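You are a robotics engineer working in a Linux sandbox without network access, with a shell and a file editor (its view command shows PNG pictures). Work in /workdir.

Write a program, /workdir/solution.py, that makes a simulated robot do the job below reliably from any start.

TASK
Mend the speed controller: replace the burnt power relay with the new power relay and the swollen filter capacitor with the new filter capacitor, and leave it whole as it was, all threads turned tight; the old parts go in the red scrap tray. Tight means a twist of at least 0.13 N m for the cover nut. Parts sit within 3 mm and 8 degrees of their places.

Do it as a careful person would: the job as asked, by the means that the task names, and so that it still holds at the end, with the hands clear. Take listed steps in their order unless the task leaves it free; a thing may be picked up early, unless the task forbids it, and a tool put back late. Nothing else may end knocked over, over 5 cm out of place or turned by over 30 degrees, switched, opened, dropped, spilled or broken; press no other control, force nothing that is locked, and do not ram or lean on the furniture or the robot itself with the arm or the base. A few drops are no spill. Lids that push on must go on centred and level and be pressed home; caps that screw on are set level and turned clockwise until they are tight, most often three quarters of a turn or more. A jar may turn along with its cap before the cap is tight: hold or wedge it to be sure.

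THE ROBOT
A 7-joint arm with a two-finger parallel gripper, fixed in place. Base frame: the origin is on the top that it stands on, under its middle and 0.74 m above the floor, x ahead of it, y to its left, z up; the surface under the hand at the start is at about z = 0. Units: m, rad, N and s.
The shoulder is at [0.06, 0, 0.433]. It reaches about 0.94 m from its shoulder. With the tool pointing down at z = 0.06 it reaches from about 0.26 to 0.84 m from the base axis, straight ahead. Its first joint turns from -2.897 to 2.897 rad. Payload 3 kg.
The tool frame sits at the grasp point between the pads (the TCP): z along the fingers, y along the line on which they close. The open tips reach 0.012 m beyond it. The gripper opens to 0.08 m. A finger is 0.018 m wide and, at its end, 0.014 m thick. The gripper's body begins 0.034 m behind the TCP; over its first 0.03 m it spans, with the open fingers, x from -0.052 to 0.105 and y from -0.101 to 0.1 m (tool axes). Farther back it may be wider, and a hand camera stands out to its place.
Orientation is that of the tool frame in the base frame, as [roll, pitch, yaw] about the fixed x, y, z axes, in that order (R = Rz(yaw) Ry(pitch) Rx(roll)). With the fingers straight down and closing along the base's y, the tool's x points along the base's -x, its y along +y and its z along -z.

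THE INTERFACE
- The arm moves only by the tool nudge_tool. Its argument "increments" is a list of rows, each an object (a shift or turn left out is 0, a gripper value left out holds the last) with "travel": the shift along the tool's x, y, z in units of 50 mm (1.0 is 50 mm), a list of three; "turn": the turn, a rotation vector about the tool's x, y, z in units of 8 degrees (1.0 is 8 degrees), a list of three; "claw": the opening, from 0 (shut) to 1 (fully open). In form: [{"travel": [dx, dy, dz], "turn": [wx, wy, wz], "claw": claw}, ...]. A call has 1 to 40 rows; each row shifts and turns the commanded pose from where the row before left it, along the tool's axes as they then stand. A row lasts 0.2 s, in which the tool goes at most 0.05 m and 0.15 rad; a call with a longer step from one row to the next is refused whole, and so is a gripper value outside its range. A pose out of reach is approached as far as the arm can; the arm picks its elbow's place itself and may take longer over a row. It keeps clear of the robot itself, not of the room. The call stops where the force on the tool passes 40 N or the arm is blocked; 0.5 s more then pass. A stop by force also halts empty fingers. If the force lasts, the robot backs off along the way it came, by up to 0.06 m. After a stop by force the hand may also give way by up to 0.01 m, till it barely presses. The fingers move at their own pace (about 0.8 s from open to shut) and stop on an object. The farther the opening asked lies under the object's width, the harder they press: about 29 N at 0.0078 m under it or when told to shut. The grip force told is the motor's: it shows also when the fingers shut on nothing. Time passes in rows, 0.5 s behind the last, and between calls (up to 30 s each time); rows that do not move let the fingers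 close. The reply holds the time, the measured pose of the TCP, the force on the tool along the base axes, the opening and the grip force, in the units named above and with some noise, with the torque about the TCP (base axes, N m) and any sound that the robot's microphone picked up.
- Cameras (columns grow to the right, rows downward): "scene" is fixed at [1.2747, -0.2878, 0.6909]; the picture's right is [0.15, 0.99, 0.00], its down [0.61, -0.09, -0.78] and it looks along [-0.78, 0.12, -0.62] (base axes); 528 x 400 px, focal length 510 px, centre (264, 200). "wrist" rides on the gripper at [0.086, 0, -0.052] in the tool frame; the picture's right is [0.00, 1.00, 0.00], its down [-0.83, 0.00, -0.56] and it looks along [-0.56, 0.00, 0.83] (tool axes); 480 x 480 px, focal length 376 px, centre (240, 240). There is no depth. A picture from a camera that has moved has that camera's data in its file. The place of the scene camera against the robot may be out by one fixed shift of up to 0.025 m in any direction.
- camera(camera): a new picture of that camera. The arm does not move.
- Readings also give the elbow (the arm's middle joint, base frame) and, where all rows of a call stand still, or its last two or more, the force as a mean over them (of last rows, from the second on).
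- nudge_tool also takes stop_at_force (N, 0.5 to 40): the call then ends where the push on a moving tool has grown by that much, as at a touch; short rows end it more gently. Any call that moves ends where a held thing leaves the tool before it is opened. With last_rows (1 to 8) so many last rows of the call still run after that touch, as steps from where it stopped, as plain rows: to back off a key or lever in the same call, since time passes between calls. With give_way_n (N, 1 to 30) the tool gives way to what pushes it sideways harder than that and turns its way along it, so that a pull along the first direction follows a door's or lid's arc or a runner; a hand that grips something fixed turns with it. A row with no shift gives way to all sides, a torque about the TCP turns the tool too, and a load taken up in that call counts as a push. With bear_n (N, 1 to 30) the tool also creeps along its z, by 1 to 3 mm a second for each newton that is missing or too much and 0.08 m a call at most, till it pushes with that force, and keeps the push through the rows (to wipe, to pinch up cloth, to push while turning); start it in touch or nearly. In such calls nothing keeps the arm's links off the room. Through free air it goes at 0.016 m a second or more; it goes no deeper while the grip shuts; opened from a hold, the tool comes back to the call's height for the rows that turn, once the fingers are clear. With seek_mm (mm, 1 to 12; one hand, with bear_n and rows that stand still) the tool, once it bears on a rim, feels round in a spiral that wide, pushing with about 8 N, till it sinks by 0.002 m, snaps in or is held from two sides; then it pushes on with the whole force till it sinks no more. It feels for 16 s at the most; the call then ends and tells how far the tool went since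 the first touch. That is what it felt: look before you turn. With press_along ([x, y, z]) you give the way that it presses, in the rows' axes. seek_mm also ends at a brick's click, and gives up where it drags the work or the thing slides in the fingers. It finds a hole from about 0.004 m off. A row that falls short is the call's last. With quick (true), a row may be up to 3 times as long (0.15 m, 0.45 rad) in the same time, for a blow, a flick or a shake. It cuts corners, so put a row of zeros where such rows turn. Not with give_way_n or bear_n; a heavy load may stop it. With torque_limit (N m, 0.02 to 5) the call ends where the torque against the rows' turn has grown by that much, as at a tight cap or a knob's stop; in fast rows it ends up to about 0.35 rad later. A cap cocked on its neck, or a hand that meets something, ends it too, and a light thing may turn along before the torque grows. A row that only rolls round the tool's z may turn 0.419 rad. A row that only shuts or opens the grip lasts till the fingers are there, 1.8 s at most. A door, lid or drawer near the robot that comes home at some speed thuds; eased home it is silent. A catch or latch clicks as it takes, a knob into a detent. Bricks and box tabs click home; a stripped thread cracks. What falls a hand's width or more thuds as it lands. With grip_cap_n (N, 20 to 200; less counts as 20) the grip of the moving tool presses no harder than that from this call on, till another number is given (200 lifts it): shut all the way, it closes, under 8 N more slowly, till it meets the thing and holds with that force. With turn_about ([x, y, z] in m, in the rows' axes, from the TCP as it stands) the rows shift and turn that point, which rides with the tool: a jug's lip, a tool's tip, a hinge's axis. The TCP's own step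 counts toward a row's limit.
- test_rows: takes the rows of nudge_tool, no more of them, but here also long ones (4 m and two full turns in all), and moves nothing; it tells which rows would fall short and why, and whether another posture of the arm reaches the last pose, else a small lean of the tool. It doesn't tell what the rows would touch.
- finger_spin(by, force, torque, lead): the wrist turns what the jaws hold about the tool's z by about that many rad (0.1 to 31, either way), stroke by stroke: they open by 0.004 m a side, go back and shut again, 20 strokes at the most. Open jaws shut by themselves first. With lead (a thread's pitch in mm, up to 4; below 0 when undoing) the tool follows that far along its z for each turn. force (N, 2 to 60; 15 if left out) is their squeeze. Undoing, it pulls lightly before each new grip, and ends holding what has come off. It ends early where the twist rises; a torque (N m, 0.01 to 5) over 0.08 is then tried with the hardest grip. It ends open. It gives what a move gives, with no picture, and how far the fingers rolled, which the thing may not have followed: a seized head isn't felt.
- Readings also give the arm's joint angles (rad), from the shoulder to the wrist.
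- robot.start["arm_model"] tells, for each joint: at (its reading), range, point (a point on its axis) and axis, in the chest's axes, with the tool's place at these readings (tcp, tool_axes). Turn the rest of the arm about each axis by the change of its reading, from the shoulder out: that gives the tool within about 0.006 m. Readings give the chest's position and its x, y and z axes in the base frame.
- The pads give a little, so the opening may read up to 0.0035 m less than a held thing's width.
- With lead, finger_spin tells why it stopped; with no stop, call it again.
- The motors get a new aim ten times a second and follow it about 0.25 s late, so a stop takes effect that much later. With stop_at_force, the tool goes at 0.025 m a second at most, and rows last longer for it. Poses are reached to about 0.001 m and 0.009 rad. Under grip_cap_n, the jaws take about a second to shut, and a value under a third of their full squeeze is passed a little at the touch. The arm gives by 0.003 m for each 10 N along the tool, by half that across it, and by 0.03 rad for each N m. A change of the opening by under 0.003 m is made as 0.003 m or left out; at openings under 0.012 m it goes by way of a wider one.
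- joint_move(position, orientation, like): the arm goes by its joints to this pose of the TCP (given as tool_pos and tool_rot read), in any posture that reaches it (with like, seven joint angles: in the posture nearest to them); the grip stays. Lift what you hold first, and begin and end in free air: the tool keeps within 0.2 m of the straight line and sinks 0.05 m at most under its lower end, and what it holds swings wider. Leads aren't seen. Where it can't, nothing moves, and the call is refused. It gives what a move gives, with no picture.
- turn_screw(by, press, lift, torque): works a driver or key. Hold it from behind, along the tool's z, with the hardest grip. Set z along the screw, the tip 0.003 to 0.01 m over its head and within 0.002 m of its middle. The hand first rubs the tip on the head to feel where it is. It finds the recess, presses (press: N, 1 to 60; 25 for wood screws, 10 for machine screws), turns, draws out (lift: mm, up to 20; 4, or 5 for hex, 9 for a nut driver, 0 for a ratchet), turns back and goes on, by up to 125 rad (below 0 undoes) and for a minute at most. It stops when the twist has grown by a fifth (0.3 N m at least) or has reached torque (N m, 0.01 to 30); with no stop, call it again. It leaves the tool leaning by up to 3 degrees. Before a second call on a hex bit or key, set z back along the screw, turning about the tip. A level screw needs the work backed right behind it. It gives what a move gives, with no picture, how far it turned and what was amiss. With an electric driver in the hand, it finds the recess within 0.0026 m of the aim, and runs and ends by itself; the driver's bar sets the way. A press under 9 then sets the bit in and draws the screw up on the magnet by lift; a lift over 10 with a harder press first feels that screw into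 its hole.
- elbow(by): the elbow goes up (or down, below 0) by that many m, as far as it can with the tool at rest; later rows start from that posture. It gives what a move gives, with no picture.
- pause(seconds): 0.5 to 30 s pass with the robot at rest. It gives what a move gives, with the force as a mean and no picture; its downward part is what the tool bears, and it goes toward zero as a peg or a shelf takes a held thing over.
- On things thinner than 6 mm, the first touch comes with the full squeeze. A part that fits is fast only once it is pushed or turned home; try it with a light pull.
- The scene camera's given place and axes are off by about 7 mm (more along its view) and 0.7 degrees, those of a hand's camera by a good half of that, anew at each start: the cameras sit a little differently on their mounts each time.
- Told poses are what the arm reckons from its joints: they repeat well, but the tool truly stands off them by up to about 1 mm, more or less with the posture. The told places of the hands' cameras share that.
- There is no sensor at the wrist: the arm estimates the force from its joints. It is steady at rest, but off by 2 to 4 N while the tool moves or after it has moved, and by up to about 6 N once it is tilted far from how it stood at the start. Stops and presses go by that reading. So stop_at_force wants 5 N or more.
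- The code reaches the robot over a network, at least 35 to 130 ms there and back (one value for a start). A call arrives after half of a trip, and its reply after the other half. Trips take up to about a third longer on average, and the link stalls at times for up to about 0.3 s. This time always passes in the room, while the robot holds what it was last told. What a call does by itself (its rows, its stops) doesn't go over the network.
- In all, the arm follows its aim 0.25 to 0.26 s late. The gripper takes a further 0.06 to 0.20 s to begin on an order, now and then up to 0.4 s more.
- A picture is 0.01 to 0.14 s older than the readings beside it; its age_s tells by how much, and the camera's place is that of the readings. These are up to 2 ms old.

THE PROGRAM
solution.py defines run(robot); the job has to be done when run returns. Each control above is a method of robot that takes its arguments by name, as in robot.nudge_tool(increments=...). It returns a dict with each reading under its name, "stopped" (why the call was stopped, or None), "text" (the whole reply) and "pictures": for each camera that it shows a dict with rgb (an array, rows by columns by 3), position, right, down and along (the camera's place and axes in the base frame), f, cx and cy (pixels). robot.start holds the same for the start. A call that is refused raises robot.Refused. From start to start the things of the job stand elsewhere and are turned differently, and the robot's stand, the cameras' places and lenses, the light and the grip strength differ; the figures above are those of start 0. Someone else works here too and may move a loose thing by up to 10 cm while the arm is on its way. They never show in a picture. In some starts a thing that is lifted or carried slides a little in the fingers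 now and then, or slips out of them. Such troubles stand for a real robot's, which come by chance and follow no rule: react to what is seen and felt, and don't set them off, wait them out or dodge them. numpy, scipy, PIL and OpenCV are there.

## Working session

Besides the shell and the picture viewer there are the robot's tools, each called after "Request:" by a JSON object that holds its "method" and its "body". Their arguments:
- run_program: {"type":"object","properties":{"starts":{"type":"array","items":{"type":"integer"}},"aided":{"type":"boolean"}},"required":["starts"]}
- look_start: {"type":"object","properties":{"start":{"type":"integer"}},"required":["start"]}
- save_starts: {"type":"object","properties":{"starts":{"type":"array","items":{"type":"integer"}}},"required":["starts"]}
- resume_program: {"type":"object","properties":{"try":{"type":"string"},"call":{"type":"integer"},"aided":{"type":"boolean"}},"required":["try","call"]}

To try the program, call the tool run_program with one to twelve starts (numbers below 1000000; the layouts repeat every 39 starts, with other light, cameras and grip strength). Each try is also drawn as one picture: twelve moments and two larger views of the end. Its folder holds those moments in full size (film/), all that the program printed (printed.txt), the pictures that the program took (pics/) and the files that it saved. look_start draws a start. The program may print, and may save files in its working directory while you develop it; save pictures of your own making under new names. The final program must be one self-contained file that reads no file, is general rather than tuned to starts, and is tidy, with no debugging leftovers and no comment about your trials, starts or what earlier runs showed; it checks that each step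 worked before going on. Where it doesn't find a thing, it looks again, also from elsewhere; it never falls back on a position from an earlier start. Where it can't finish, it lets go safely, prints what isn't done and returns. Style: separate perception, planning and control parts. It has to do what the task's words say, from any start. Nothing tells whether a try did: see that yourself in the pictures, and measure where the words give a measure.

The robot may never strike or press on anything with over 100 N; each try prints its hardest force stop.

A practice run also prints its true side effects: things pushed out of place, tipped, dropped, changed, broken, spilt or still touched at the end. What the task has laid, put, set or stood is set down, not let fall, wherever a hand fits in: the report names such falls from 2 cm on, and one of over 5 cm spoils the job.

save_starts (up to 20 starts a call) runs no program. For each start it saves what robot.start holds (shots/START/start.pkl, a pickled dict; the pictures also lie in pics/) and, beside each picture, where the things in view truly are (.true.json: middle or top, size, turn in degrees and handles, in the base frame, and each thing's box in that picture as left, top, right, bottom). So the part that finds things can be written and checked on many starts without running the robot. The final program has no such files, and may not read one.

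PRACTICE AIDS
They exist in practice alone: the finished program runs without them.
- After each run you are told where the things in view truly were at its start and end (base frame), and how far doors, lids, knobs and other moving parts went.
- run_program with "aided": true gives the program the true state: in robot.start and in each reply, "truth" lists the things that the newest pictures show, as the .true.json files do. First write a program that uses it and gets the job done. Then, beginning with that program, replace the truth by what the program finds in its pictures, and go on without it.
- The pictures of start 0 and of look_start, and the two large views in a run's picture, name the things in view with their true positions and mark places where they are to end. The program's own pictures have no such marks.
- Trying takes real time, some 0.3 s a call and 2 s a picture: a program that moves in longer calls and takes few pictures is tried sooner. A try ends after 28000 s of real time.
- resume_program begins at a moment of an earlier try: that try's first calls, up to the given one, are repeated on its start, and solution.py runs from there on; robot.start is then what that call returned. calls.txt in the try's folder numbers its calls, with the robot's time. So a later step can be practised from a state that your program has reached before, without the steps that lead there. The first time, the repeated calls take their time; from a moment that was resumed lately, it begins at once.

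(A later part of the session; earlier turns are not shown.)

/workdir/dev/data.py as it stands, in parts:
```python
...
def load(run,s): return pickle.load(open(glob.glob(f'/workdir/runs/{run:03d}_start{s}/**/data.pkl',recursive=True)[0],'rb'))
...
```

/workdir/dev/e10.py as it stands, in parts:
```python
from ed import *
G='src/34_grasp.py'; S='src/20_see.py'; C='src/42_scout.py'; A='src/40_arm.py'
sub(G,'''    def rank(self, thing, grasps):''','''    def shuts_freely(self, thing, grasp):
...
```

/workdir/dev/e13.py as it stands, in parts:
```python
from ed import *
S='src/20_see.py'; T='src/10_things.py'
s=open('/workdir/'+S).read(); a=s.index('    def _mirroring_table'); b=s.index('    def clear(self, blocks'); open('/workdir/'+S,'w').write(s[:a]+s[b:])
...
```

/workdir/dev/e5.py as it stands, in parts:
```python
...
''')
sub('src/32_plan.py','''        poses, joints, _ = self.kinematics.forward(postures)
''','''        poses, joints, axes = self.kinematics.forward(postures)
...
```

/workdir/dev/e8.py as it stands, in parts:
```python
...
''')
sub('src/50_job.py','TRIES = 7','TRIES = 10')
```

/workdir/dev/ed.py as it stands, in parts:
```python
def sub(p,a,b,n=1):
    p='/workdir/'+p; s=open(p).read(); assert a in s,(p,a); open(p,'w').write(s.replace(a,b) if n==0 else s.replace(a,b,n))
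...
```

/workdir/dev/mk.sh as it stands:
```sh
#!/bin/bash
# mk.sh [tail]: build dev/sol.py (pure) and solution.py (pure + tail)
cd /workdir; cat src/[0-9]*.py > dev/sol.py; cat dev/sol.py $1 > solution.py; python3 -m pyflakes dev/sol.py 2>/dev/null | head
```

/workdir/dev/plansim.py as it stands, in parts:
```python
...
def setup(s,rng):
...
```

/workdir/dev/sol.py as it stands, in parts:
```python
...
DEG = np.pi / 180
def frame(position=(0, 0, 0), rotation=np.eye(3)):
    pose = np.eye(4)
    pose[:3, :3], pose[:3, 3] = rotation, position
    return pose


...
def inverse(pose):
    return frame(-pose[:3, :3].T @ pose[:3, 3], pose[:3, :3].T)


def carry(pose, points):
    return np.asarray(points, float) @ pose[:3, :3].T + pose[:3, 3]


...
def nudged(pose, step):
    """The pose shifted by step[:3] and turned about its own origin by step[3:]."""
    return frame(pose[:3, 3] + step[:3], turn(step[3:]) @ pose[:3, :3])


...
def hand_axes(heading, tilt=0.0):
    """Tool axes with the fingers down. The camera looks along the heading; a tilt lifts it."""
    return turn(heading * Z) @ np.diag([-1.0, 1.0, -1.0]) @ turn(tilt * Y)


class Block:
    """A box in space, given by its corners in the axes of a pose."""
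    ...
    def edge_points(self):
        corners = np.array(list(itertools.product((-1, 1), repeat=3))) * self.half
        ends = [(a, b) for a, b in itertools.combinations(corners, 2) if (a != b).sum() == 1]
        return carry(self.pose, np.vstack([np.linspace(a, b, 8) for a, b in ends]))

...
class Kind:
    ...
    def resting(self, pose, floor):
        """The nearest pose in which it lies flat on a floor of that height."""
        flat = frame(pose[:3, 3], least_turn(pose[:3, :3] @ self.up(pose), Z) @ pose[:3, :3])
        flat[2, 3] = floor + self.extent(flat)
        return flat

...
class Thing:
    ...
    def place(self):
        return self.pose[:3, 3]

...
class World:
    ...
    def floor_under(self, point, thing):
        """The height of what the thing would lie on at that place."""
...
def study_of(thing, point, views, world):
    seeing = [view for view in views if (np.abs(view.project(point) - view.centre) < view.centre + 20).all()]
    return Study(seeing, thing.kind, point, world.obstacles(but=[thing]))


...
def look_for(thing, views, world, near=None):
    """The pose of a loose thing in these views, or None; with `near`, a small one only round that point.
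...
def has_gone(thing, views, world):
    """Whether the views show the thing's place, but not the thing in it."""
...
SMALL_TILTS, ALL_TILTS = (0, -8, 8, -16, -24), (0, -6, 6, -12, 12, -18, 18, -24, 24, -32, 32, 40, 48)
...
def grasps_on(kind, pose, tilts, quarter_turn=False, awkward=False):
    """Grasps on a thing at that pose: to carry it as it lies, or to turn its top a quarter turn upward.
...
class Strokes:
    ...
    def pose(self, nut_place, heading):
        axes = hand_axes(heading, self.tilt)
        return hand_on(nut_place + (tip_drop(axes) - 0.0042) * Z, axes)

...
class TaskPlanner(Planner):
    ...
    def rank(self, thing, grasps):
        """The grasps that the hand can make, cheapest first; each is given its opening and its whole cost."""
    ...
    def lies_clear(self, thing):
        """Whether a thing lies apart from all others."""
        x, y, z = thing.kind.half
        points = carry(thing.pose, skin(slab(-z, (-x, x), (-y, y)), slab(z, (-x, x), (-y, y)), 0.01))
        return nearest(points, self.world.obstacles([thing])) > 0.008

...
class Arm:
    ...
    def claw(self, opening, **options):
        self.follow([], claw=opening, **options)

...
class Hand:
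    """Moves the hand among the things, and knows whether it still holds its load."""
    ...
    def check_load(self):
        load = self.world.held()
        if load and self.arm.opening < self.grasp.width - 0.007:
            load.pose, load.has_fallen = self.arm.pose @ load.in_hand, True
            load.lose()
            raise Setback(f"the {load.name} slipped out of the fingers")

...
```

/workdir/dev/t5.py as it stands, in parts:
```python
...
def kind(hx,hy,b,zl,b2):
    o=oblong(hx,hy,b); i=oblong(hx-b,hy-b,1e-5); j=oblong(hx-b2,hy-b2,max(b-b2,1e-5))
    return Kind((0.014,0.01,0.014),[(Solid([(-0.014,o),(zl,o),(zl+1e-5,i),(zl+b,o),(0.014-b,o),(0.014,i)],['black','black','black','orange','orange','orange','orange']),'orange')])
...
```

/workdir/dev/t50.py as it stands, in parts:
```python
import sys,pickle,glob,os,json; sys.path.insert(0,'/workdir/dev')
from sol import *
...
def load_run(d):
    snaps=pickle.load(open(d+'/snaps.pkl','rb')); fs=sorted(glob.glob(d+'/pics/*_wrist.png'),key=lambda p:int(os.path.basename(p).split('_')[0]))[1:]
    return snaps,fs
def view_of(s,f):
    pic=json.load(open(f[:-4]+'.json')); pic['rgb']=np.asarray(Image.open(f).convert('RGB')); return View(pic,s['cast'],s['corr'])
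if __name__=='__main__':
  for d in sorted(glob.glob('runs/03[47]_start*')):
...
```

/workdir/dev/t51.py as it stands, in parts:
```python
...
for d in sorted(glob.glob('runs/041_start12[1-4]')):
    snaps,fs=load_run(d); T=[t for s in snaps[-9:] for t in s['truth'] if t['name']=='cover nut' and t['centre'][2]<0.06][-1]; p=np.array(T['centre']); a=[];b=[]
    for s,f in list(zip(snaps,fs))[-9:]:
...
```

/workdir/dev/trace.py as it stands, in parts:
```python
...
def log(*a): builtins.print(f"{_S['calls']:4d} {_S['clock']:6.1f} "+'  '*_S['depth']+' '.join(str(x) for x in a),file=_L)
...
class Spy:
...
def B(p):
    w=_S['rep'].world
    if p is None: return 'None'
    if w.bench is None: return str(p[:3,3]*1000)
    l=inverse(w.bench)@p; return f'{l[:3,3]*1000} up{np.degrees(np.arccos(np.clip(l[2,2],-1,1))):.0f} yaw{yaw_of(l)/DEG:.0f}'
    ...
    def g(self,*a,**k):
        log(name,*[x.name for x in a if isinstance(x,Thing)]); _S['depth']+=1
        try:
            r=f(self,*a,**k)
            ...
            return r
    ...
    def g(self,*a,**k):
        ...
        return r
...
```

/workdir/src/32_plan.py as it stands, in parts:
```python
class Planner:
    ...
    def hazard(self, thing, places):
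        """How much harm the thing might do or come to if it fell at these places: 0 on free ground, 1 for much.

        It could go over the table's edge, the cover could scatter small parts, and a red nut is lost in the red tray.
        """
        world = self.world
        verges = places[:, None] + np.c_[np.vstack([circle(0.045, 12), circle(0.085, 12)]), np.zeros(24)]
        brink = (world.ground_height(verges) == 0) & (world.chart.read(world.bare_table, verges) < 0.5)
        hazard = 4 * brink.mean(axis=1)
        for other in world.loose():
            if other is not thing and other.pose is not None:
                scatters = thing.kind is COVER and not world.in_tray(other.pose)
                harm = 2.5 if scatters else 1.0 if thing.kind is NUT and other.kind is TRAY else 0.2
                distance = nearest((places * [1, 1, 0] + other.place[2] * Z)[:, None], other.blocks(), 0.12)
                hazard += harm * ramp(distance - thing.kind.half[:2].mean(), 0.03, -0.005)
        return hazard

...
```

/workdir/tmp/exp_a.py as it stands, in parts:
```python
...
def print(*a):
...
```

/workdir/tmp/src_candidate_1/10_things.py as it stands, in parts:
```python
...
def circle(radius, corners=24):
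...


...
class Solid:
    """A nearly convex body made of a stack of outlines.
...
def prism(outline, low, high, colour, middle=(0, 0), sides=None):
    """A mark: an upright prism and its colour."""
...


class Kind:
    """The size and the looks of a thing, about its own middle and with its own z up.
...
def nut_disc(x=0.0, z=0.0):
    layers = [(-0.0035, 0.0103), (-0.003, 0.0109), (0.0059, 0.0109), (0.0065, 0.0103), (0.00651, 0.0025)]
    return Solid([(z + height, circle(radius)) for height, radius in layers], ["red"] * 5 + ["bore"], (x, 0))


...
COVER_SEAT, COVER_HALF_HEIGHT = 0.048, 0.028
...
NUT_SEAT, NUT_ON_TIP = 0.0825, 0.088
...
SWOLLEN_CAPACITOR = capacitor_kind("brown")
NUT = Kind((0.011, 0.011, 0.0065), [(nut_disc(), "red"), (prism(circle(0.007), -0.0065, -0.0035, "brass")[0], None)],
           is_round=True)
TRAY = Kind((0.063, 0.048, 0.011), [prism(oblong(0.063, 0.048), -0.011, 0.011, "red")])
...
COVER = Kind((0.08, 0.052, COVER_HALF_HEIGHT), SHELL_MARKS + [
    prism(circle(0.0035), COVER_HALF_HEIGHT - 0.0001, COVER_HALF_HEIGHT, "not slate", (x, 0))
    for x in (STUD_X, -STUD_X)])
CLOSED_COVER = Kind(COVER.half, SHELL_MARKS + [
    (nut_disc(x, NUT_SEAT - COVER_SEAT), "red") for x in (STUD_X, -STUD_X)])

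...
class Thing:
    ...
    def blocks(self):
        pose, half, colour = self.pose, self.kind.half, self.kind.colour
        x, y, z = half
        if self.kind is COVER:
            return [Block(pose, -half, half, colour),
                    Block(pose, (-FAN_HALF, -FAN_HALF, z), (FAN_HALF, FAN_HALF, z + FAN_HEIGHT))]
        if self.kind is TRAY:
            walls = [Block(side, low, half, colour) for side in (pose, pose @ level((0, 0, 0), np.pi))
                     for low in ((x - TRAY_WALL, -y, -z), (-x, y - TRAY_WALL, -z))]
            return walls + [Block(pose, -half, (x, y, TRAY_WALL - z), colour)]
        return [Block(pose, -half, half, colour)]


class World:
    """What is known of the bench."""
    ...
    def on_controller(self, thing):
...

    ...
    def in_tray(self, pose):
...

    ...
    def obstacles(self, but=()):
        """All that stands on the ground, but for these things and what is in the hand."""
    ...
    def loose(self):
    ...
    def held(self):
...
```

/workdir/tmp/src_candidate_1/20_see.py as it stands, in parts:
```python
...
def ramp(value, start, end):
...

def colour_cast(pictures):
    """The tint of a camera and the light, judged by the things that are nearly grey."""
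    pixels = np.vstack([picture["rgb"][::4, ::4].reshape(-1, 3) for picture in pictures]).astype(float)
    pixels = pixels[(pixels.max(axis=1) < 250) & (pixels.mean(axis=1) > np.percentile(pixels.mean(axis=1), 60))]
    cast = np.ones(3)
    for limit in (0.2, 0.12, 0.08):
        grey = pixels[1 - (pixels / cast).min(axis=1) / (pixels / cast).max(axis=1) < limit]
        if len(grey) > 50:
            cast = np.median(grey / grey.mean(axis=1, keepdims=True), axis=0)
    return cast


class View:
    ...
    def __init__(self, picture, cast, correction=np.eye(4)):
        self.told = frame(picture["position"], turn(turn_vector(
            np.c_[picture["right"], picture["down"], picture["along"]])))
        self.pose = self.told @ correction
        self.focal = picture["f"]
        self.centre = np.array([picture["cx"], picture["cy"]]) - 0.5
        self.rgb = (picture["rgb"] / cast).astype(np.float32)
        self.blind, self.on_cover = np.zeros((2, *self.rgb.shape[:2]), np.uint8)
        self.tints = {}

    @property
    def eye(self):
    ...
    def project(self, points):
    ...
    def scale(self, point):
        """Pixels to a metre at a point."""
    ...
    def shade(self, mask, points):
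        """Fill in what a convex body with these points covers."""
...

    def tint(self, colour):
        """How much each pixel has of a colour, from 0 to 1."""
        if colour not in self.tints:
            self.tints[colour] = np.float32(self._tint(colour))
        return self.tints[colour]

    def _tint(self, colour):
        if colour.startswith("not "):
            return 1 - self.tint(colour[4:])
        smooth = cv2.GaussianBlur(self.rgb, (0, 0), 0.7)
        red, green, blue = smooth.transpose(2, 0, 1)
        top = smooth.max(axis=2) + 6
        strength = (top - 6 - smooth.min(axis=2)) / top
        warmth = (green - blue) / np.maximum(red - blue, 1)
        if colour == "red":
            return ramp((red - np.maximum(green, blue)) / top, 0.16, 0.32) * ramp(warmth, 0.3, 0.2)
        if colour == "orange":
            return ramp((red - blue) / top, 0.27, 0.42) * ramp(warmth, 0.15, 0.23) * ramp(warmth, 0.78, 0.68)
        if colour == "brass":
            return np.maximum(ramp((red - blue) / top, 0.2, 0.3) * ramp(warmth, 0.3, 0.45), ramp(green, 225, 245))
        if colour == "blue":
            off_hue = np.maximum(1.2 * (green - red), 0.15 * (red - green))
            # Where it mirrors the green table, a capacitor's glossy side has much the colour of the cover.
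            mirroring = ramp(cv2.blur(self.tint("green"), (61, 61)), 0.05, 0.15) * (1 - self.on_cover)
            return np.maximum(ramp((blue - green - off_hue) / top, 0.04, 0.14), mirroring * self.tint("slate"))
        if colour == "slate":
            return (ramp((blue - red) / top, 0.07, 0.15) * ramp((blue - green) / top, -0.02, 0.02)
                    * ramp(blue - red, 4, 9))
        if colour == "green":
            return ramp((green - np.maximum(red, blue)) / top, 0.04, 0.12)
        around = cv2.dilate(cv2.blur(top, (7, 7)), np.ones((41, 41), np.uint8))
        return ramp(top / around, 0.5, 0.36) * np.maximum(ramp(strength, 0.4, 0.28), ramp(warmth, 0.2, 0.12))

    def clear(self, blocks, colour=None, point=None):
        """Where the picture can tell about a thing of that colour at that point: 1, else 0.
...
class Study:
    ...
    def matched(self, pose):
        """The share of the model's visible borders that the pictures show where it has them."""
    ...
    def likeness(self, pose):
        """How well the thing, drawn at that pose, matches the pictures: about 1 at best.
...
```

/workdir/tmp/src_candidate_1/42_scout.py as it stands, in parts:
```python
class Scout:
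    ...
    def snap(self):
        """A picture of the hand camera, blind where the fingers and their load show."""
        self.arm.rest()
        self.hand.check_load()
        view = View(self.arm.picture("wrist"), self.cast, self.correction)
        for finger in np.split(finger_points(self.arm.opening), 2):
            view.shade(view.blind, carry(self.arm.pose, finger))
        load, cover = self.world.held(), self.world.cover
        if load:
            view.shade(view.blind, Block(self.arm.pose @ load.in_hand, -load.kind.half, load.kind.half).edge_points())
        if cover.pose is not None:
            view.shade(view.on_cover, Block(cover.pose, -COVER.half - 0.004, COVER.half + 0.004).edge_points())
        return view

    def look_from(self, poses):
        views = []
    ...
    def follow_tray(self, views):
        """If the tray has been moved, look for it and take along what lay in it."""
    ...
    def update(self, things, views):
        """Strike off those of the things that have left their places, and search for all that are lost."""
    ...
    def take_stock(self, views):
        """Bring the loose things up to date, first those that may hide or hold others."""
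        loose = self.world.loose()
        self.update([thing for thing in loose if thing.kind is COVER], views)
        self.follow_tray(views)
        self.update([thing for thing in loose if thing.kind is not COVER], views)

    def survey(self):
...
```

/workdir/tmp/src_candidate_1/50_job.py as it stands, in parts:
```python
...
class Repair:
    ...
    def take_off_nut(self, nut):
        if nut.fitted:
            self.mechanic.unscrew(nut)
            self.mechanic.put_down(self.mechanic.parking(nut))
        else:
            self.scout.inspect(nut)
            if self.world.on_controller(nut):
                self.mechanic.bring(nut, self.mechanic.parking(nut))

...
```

View /workdir/tmp/m2.png

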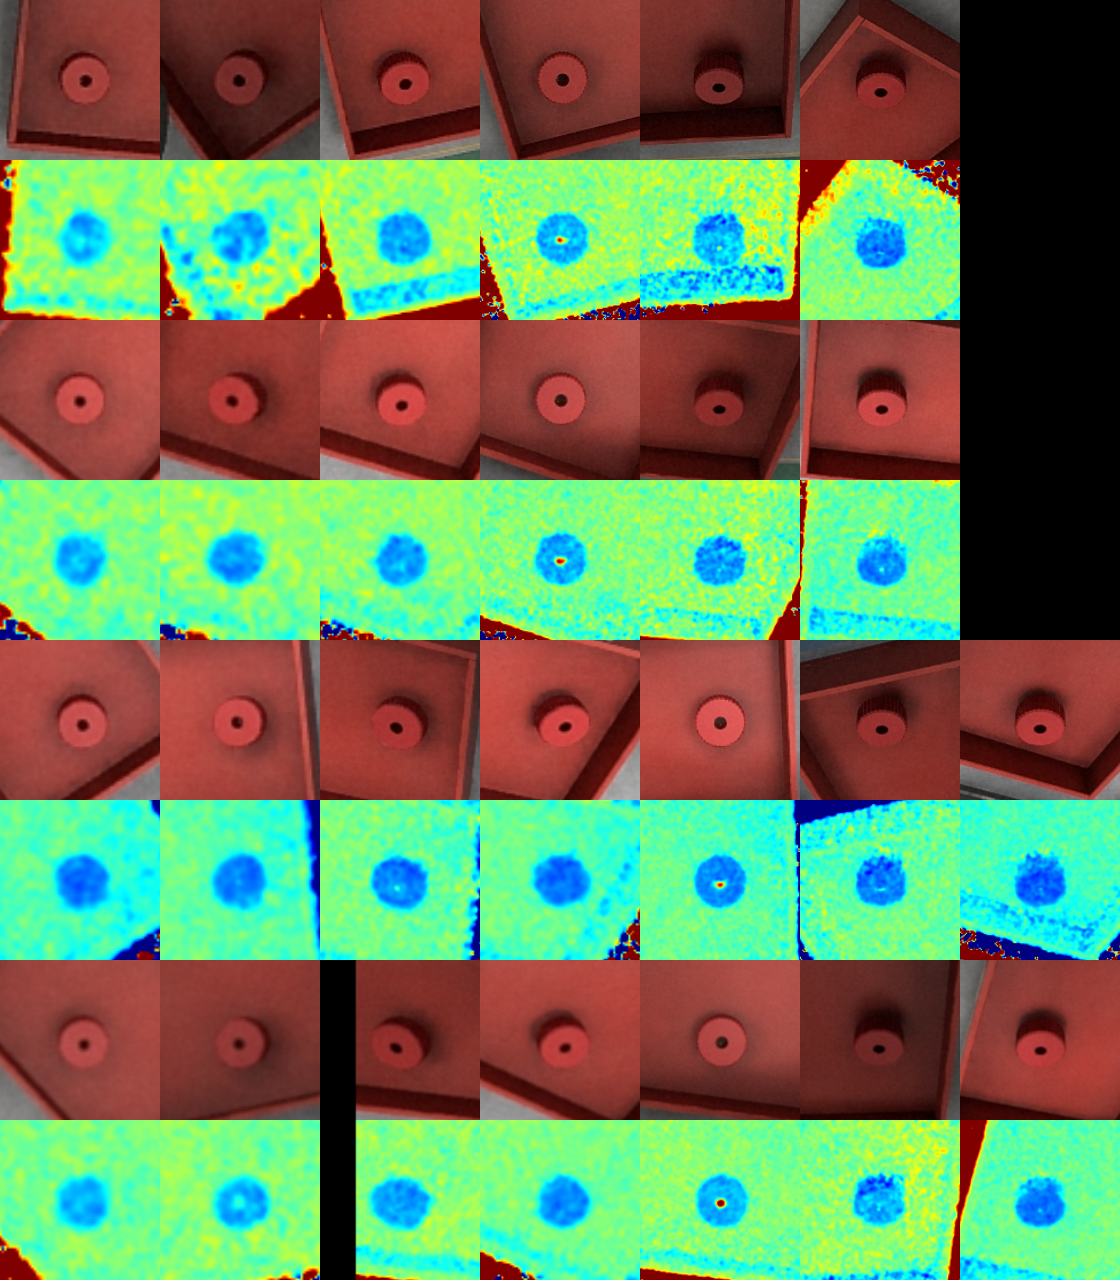

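```bash
cd /workdir && cp -r src tmp/src_before_crimson && cat > tmp/e.py <<'EOF'
import sys; sys.path.insert(0,'/workdir/dev')
from ed import *
T='src/10_things.py'; S='src/20_see.py'; C='src/42_scout.py'; J='src/50_job.py'
sub(T,'''    return Solid([(z + height, circle(radius)) for height, radius in layers], ["red"] * 5 + ["bore"], (x, 0))''',
 '''    return Solid([(z + height, circle(radius)) for height, radius in layers], ["crimson"] * 5 + ["bore"], (x, 0))''')
sub(T,'''NUT = Kind((0.011, 0.011, 0.0065), [(nut_disc(), "red"), (prism(circle(0.007), -0.0065, -0.0035, "brass")[0], None)],
           is_round=True)''','''NUT = Kind((0.011, 0.011, 0.0065),
           [(nut_disc(), "crimson"), (prism(circle(0.007), -0.0065, -0.0035, "brass")[0], None)], is_round=True)''')
sub(T,'''    (nut_disc(x, NUT_SEAT - COVER_SEAT), "red") for''','''    (nut_disc(x, NUT_SEAT - COVER_SEAT), "crimson") for''')
sub(T,'''        if self.kind is TRAY:
            walls = [Block(side, low, half, colour) for side''','''        if self.kind is TRAY:
            # In their own shade, the walls have the hue of a nut.
            walls = [Block(side, low, half, NUT.colour) for side''')
sub(S,'''        self.blind, self.on_cover = np.zeros((2, *self.rgb.shape[:2]), np.uint8)
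        self.tints = {}
''','''        self.blind, self.on_cover = np.zeros((2, *self.rgb.shape[:2]), np.uint8)
        self.like_tray = 0.0
        self.tints = {}
''')
sub(S,'''    def tint(self, colour):
''','''    def mark_tray(self, pose):
        """Note which pixels have the red of a tray at that pose. That of a nut is a little less warm."""
        on_tray = np.zeros_like(self.blind)
        self.shade(on_tray, Block(pose, -TRAY.half - 0.003, TRAY.half + 0.003).edge_points())
        warmth = warmth_of(cv2.GaussianBlur(self.rgb, (0, 0), 1.3))
        shown = warmth[on_tray * (1 - self.blind) * self.tint("red") > 0.9]
        self.like_tray = on_tray * ramp(warmth - np.median(shown), -0.05, -0.02) if len(shown) > 100 else 0.0
        self.tints.pop("crimson", None)

    def tint(self, colour):
''')
sub(S,'''            return 1 - self.tint(colour[4:])
''','''            return 1 - self.tint(colour[4:])
        if colour == "crimson":
            return self.tint("red") * (1 - self.like_tray)
''')
sub(S,'''        warmth = (green - blue) / np.maximum(red - blue, 1)
''','''        warmth = warmth_of(smooth)
''')
sub(S,'''def colour_cast(pictures):
''','''def warmth_of(rgb):
    """The hue of reddish pixels: 0 for red, 1 for yellow."""
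    return (rgb[..., 1] - rgb[..., 2]) / np.maximum(rgb[..., 0] - rgb[..., 2], 1)


def colour_cast(pictures):
''')
sub(C,'''        load, cover = self.world.held(), self.world.cover
''','''        load, cover, tray = self.world.held(), self.world.cover, self.world.tray
''')
sub(C,'''COVER.half + 0.004).edge_points())
        return view''','''COVER.half + 0.004).edge_points())
        if tray.pose is not None:
            view.mark_tray(tray.pose)
        return view''')
sub(C,'''        loose = self.world.loose()
        self.update([thing for thing in loose if thing.kind is COVER], views)
        self.follow_tray(views)
        self.update([thing for thing in loose if thing.kind is not COVER], views)
''','''        loose, tray = self.world.loose(), self.world.tray
        self.update([thing for thing in loose if thing.kind is COVER], views)
        self.follow_tray(views)
        self.update([tray], views)
        for view in views if tray.pose is not None else ():
            view.mark_tray(tray.pose)
        self.update([thing for thing in loose if thing.kind not in (COVER, TRAY)], views)
''')
sub(J,'''            if self.world.on_controller(nut):''','''            if self.world.on_controller(nut) or self.world.in_tray(nut.pose):''')
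sub('src/32_plan.py','''It could go over the table's edge, the cover could scatter small parts, and a red nut is lost in the red tray.''',
 '''It could go over the table's edge, the cover could scatter small parts, and a nut could lodge in the tray.''')
EOF
python3 tmp/e.py && dev/mk.sh && cat > dev/t52.py <<'EOF'
from t50 import *
def world_of(s):
    w=World(); w.bench=s['bench']; w.leaflet=s['leaflet']
    for t in w.things: t.pose,t.in_hand,t.fitted=s['world'][t.name]
    return w
def full_view(s,f,w):
    v=view_of(s,f); v.blind=np.unpackbits(s['blind'])[:480*480].reshape(480,480).astype(np.uint8)
    if w.cover.pose is not None: v.shade(v.on_cover,Block(w.cover.pose,-COVER.half-0.004,COVER.half+0.004).edge_points())
    if w.tray.pose is not None: v.mark_tray(w.tray.pose)
    return v
if __name__=='__main__':
  rows=[]
  for d in sorted(glob.glob('runs/041_start12*')):
    snaps,fs=load_run(d)
    TT=[t for s in snaps[-9:] for t in s['truth'] if t['name']=='cover nut' and t['centre'][2]<0.06]
    if not TT: print(d,'none'); continue
    T=TT[-1]; p=np.array(T['centre']); w=world_of(snaps[-1]); nut=w.nuts[0]; nut.pose=None
    V=[full_view(s,f,w) for s,f in list(zip(snaps,fs))[-9:]]
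    print(d,T['centre'],T['tilt'],'in tray',carry(inverse(w.tray.pose),p)*1000)
    for name,vs,near in (('ov1',V[:3],None),('ov2',V[3:6],None),('c1',V[6:7],p+0.004),('c3',V[6:],p+0.004)):
        r=look_for(nut,vs,w,near)
        if r is None: print('  ',name,None); continue
        st=study_of(nut,r[:3,3],vs,w); nut.pose=r
        print('  ',name,(r[:3,3]-p)*1000,'up',r[2,2].round(2),'like',np.round(st.likeness(r),2),'m',round(st.matched(r),2),'gone',[has_gone(nut,x,w) for x in (V[:3],V[3:6],V[-1:])]); nut.pose=None
    a=[]
    for v in V:
        c=v.project(p); h=0.06*v.scale(p)
        if min(c)<0 or max(c)>470: continue
        M=np.float32([[80/h,0,80-c[0]*80/h],[0,80/h,80-c[1]*80/h]])
        cl=v.clear(w.obstacles([nut]),'crimson',p); t=v.tint('crimson')
        a.append(cv2.warpAffine(np.uint8(np.dstack([(1-cl)*120,t*255,t*255])),M,(160,160)))
    a=a[-7:]; rows.append(np.hstack(a+[a[0]*0]*(7-len(a))))
  cv2.imwrite('tmp/m2.png',np.vstack(rows))
EOF
OMP_NUM_THREADS=1 python3 dev/t52.py
```

```text
runs/041_start120 none
runs/041_start121 [0.463, 0.156, 0.019] 0 in tray [-33.478 -17.738   0.   ]
   ov1 [ 0.127  2.455 -0.5  ] up 1.0 like [0.71 1.09] m 0.64 gone [np.False_, np.False_, np.False_]
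   ov2 [-0.025  2.063 -0.5  ] up 1.0 like [0.88 1.06] m 0.86 gone [np.False_, np.False_, np.False_]
   c1 [ 0.413  0.74  -4.739] up 1.0 like [0.86 1.04] m 0.96 gone [np.False_, np.False_, np.False_]
   c3 [ 0.121  1.455 -0.5  ] up 1.0 like [0.83 1.05] m 0.8 gone [np.False_, np.False_, np.False_]
runs/041_start122 [0.47, 0.052, 0.019] 0 in tray [31.016  0.21  -0.   ]
   ov1 [-0.746  1.36  -0.5  ] up 1.0 like [0.76 1.1 ] m 0.67 gone [np.False_, np.False_, np.False_]
   ov2 [-0.033  1.062  4.   ] up 0.0 like [0.81 1.07] m 0.77 gone [np.False_, np.False_, np.False_]
   c1 [-0.065  0.379 -4.587] up 1.0 like [0.79 1.04] m 0.87 gone [np.False_, np.False_, np.False_]
   c3 [-0.043  0.774 -0.5  ] up 1.0 like [0.77 1.05] m 0.7 gone [np.False_, np.False_, np.False_]
runs/041_start123 [0.535, -0.245, 0.019] 0 in tray [-32.464  -5.478  -0.   ]
   ov1 [ 0.182  0.316 -0.5  ] up 1.0 like [0.77 1.1 ] m 0.71 gone [np.False_, np.False_, np.False_]
   ov2 [-0.15  -0.296 -0.5  ] up 1.0 like [0.84 1.07] m 0.84 gone [np.False_, np.False_, np.False_]
   c1 [-0.4   -0.51  -4.936] up 1.0 like [0.89 1.04] m 0.95 gone [np.False_, np.False_, np.False_]
   c3 [-0.215 -0.116 -0.5  ] up 1.0 like [0.83 1.04] m 0.74 gone [np.False_, np.False_, np.False_]
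runs/041_start124 [0.28, 0.447, 0.019] 0 in tray [  1.432 -16.376   0.   ]
   ov1 [ 2.018  0.643 -0.5  ] up 1.0 like [0.69 1.1 ] m 0.68 gone [np.False_, np.False_, np.False_]
   ov2 [ 0.62   0.321 -0.5  ] up 1.0 like [0.8  1.06] m 0.77 gone [np.False_, np.False_, np.False_]
   c1 [ 1.503 -0.393 -5.822] up 0.99 like [0.82 1.04] m 1.0 gone [np.False_, np.False_, np.False_]
   c3 [ 0.091  0.778 -0.501] up 1.0 like [0.8  1.04] m 0.74 gone [np.False_, np.False_, np.False_]
```

View /workdir/tmp/m2.png

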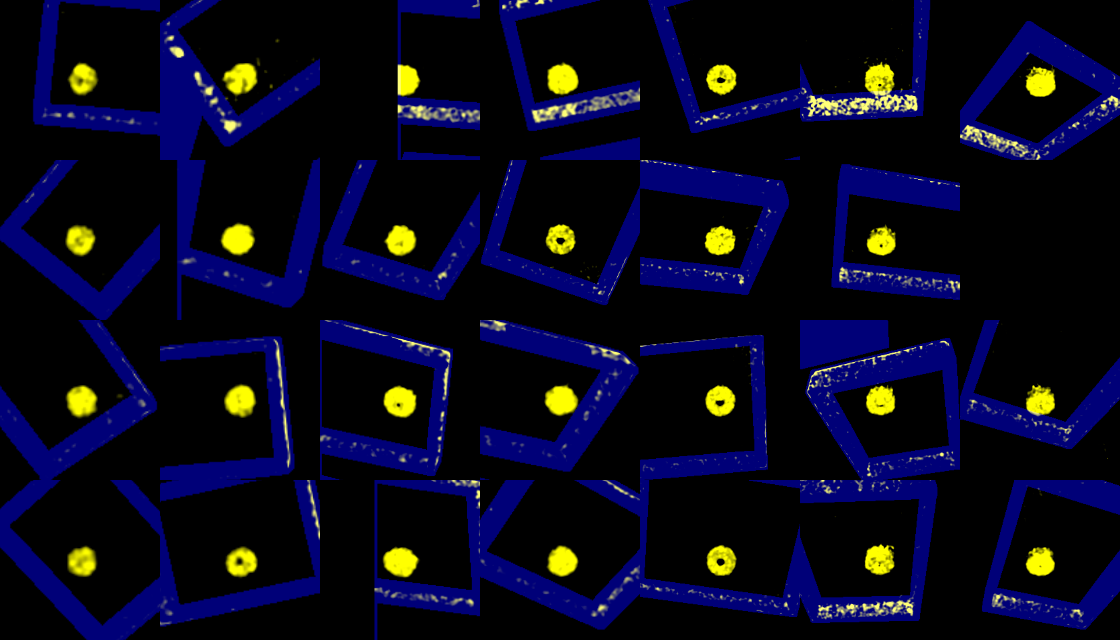

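```bash
cd /workdir && cat dev/plansim.py | head -40; cat dev/lg.sh dev/sb.sh; cat runs/039_start1015/printed.txt | head -30; ls runs | tail -30
```

```text
import sys,json,time,glob,pickle; sys.path.insert(0,'/workdir/dev')
from sol import *
def setup(s,rng):
    st=pickle.load(open(f'/workdir/shots/{s}/start.pkl','rb')); T={}
    for f in glob.glob(f'/workdir/shots/{s}/**/*.true.json',recursive=True):
        j=json.load(open(f)); j=j['things'] if isinstance(j,dict) else j
        for t in j: T.setdefault(t['name'],t)
    w=World(); c=T['vented cover']; b=level((*c['centre'][:2],0),c['yaw']*DEG)
    if b[:2,0]@b[:2,3]>0: b=b@level((0,0,0),np.pi)
    w.assume_closed(b); w.chart=bench_chart(b,0.003); x,y=w.chart.x,w.chart.y
    w.bare_table=np.float32((abs(x)<0.48)&(y>-0.21)&(y<0.15)&~((abs(x)<0.305)&(y>-0.135)&(y<0.12)))
    w.leaflet=b@frame((0,0.14,0),turn(-LEAFLET_LEAN*X))
    t=T.get('scrap tray'); w.tray.pose=level(t['centre'],t['yaw']*DEG) if t else b@frame((0.19,0.02,0.019))
    for th,n in ((w.new_relay,'new power relay'),(w.new_capacitor,'new filter capacitor')):
        t=T.get(n) or dict(centre=carry(b,(0.15 if th is w.new_relay else 0.22,-0.085,0.02)),tilt=90)
        R=turn((rng.integers(2)*np.pi+t.get('yaw',0)*DEG)*Z)@turn(t['tilt']*DEG*(X if th.kind.is_round or t['centre'][2]<0.02 else Y))
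        th.pose=th.kind.resting(frame(t['centre'],R),w.floor_under(np.array(t['centre']),th))
    return w,TaskPlanner(Kinematics(st),w)
import os; FLIP=os.environ.get("FLIP")
def sim(s):
    w,pl=setup(s%39,np.random.default_rng(s)); out=[]; H=[]; B=lambda p:tuple((carry(inverse(w.bench),p[:3,3])[:2]*100).round().astype(int).tolist())
    class M(Mechanic):
        def __init__(s): s.planner,s.world=pl,w
        def transfer(s,thing,grasps,goals_for):
            g=pl.choose(thing,grasps,goals_for)
            if not g: r=pl.rank(thing,grasps); out.append(f'x{len(r)}/{len(goals_for(r[0])) if r else 0}'); return False
            a=g.tool(thing.pose); out.append(f'a{g.askew/DEG:.0f}') if g.askew else 0; thing.in_hand=g.in_hand; goal=pl.goal_from(pl.kinematics.solve([shifted(a,(0.071 if thing.kind is COVER and thing.fitted else 0.035)*Z)])[0][0],thing,g,goals_for(g),0.075 if thing.kind is COVER and not thing.fitted else 0.06 if len(goals_for(g)) in (1,18) else 0.035); tl=lambda p:int(np.degrees(np.arcsin(p[2,0])))
            out.append(f'{tl(a)}>{tl(g.tool(goal))}{B(goal)}'.replace(' ','')); thing.in_hand=g.in_hand; a0=shifted(a,(0.071 if thing.kind is COVER and thing.fitted else 0.035)*Z); b0=shifted(g.tool(goal),(0.075 if thing.kind is COVER and not thing.fitted else 0.06 if goal[2,3]>0.04 else 0.035)*Z)
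            try:
                r=pl.route(pl.kinematics.solve([a0])[0][0],b0,g.width); H.append((thing.name.split()[-1][:3],int(1000*max([p[2,3] for p,_ in r]+[a0[2,3]])),int(1000*max(a0[2,3],b0[2,3]))))
            except Setback as e: H.append((thing.name,999,0))
            thing.in_hand=None; thing.pose=thing.kind.resting(goal,goal[2,3]-thing.kind.extent(goal)); thing.fitted=False; return True
    m=M(); t0=time.time(); S=[]
    try:
        for n in w.nuts:
            k=pl.strokes(n,n.place); S.append(k); g=Grasp(inverse(k.pose(n.place,k.high))@n.pose,0.022,Z,0); GG=m.parking(n)(g); goal=GG[np.argmin(pl.goal_costs(n,g,GG))][0]; n.pose=goal; n.fitted=False
            out.append(f'N{k.tilt/DEG:.0f}/{k.span:.1f}{B(goal)}'.replace(' ',''))
        out.append('C'); m.bring(w.cover,m.parking(w.cover))
        for old,new,place,L in ((w.old_relay,w.new_relay,RELAY_PLACE,'R'),(w.old_capacitor,w.new_capacitor,CAPACITOR_PLACE,'K')):
            out.append('|'+L); sp=pl.tray_spots(old); m.bring(old,lambda g:pl.goals_on(sp,old.kind,g)); out[-1]=out[-1].split('(')[0]
#!/bin/bash
# lg.sh run start from to [width]
f=$(printf "/workdir/runs/%03d_start%d/log.txt" $1 $2)
awk -v a=${3:-0} -v b=${4:-99999} '$1>=a && $1<=b' $f | sed 's/stopped in row [0-9]*: the force on the tool changed by as much as was aske*d*/touch/; s/nudge_tool //; s/  */ /g; s/\[ /[/g' | grep -v "${SKIP:-^$}" | cut -c1-${5:-150}
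#!/bin/bash
# sb.sh run: setbacks of all starts of a run
for d in $(ls -d /workdir/runs/$(printf %03d $1)_start* | sort -V); do echo "== ${d##*_}"; grep -E 'PRINT|Traceback|INJECT' $d/log.txt | sed 's/  */ /g; s/PRINT //' | awk '{k=$0; sub(/^ ?[0-9]+ [0-9.]+ /,"",k); if(k==p){n++}else{if(p!="")print c" "substr(p,1,110)(n>1?" x"n:""); p=k;n=1;c=$1}} END{print c" "substr(p,1,60)(n>1?" x"n:"")}' | grep -v 'is mended' | sed 's/ slipped out of the fingers/ SLIP/; s/ is not where it was/ GONE/'; done
fit the new relay: the hand finds no way to move the new relay
fit the new relay: the hand finds no way to move the new relay
fit the new relay: the hand finds no way to move the new relay
fit the new relay: the hand finds no way to move the new relay
fit the new relay: the hand finds no way to move the new relay
fit the new relay: the hand finds no way to move the new relay
fit the new relay: the hand finds no way to move the new relay
fit the new relay: the hand finds no way to move the new relay
fit the new relay: the hand finds no way to move the new relay
fit the new relay: the hand finds no way to move the new relay
Not done: fit the new relay; scrap the swollen capacitor; fit the new capacitor; put the cover back; tighten the first nut; tighten the second nut; check the bench
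038_start1004
038_start1005
038_start1006
038_start1007
038_start1008
038_start1009
038_start1010
038_start1011
039_start1013
039_start1014
039_start1015
039_start1016
039_start1017
039_start1018
039_start1019
039_start1020
039_start1021
039_start1022
039_start1023
040_start120
040_start121
040_start122
040_start123
040_start124
040_start125
041_start120
041_start121
041_start122
041_start123
041_start124
```

```bash
cd /workdir && cat > dev/farsim.py <<'EOF'
# far displaced parts: which are solved, for several elbow limits and side offsets
import sys; sys.path.insert(0,'/workdir/dev')
from plansim import *
import sol
def case(s):
    rng=np.random.default_rng(s); w,pl=setup(s%39,rng)
    which=rng.integers(2); new=(w.new_relay,w.new_capacitor)[which]; p0=new.pose
    for _ in range(100):
        a=rng.uniform(0,2*np.pi); r=rng.uniform(0.05,0.1); p=nudged(p0,np.r_[r*np.cos(a),r*np.sin(a),0,0,0,rng.uniform(-0.5,0.5)]); l=carry(inverse(w.bench),p[:3,3])
        new.pose=new.kind.resting(p,w.floor_under(p[:3,3],new))
        if l[1]>-0.195 and pl.lies_clear(new) and not w.in_tray(new.pose) and new.place[2]<0.03: break
    return w,pl,new,np.linalg.norm(new.place-pl.kinematics.points[1])
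def one(s):
    w,pl,new,d=case(s)
    if d<0.925: return d,None
    out=[]
    for low in (0.72,0.5):
        pl.kinematics.low[3]=low
        out.append(len(pl.rank(new,grasps_on(new.kind,new.pose,ALL_TILTS,awkward=True))))
    out.append(len(pl.rank(new,grasps_on(new.kind,new.pose,(40,44,48,52,56,60,64),awkward=True))))
    return d,f'{s} L{s%39} {new.name} up{new.pose[2,2]:.0f} z{new.place[2]:.3f} d{d:.3f} {out}'
if __name__=='__main__':
    from multiprocessing import Pool
    D=[]
    with Pool(2) as p:
        for d,r in p.imap(one,range(int(sys.argv[1]))):
            D.append(d)
            if r: print(r,flush=True)
    print(len(D),[(t,(np.array(D)>t).mean().round(3)) for t in (0.93,0.94,0.95,0.96,0.97,0.98)])
EOF
OMP_NUM_THREADS=1 timeout 550 python3 dev/farsim.py 780
```

```text
10 L10 new relay up0 z0.018 d0.955 [0, 0, 0]
74 L35 new relay up0 z0.018 d0.946 [0, 0, 0]
103 L25 new relay up0 z0.018 d0.926 [79, 105, 2]
152 L35 new relay up0 z0.018 d0.968 [0, 0, 0]
166 L10 new relay up0 z0.018 d0.929 [21, 47, 0]
174 L18 new relay up0 z0.010 d0.941 [13, 45, 49]
191 L35 new relay up0 z0.018 d0.973 [0, 0, 0]
202 L7 new relay up0 z0.010 d0.934 [81, 110, 7]
214 L19 new relay up0 z0.018 d0.957 [0, 0, 0]
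221 L26 new relay up0 z0.018 d0.944 [1, 6, 0]
253 L19 new relay up0 z0.018 d0.952 [0, 0, 0]
299 L26 new relay up0 z0.018 d0.929 [20, 39, 0]
322 L10 new relay up0 z0.018 d0.927 [11, 30, 0]
374 L23 new relay up0 z0.010 d0.939 [0, 0, 0]
425 L35 new relay up0 z0.018 d0.986 [0, 0, 0]
430 L1 new relay up0 z0.010 d0.950 [2, 11, 3]
455 L26 new relay up0 z0.018 d0.934 [12, 22, 0]
464 L35 new relay up0 z0.018 d0.942 [0, 0, 0]
526 L19 new relay up0 z0.018 d0.961 [0, 0, 0]
565 L19 new relay up0 z0.018 d0.934 [5, 14, 0]
581 L35 new relay up0 z0.018 d0.951 [0, 2, 0]
603 L18 new relay up0 z0.010 d0.956 [0, 0, 0]
648 L24 new relay up0 z0.010 d0.942 [38, 86, 44]
659 L35 new relay up0 z0.018 d0.954 [0, 0, 0]
681 L18 new relay up0 z0.018 d0.927 [0, 0, 0]
698 L35 new relay up0 z0.018 d0.945 [0, 0, 0]
726 L24 new relay up0 z0.010 d0.946 [0, 0, 0]
728 L26 new relay up0 z0.018 d0.930 [44, 70, 0]
751 L10 new relay up0 z0.018 d0.951 [0, 0, 0]
780 [(0.93, np.float64(0.031)), (0.94, np.float64(0.024)), (0.95, np.float64(0.015)), (0.96, np.float64(0.005)), (0.97, np.float64(0.003)), (0.98, np.float64(0.001))]
```

```bash
cd /workdir && cat dev/trace.py > tmp/exp_b.py && cat >> tmp/exp_b.py <<'EOF'

_tr2=Hand.travel
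def travel2(s,goal):
    w=s.world; load=w.held(); g=_S.get('rng')
    key=None
    if load is w.nuts[0] and w.old_relay.fitted: key='a'
    if load is w.nuts[1] and w.new_capacitor.fitted: key='b'
    if key and key not in _S:
        _S[key]=1
        spot=carry(w.tray.pose,(g.uniform(-0.04,0.04),g.uniform(-0.025,0.025),g.uniform(0.06,0.09)))
        for t in (g.choice([0,30,45,55]),0):
            try: _tr2(s,frame(spot,hand_axes(np.arctan2(spot[1],spot[0]),t*DEG))); break
            except Setback as e: log('no',e)
        log('INJECT',load.name,B(s.arm.pose@load.in_hand),t)
        s.arm.claw(s.arm.opening+0.007,rest=2); s.arm.claw(0.0,rest=1); s.check_load()
    return _tr2(s,goal)
Hand.travel=travel2
EOF
dev/mk.sh tmp/exp_b.py
```

```text
(no output)
```

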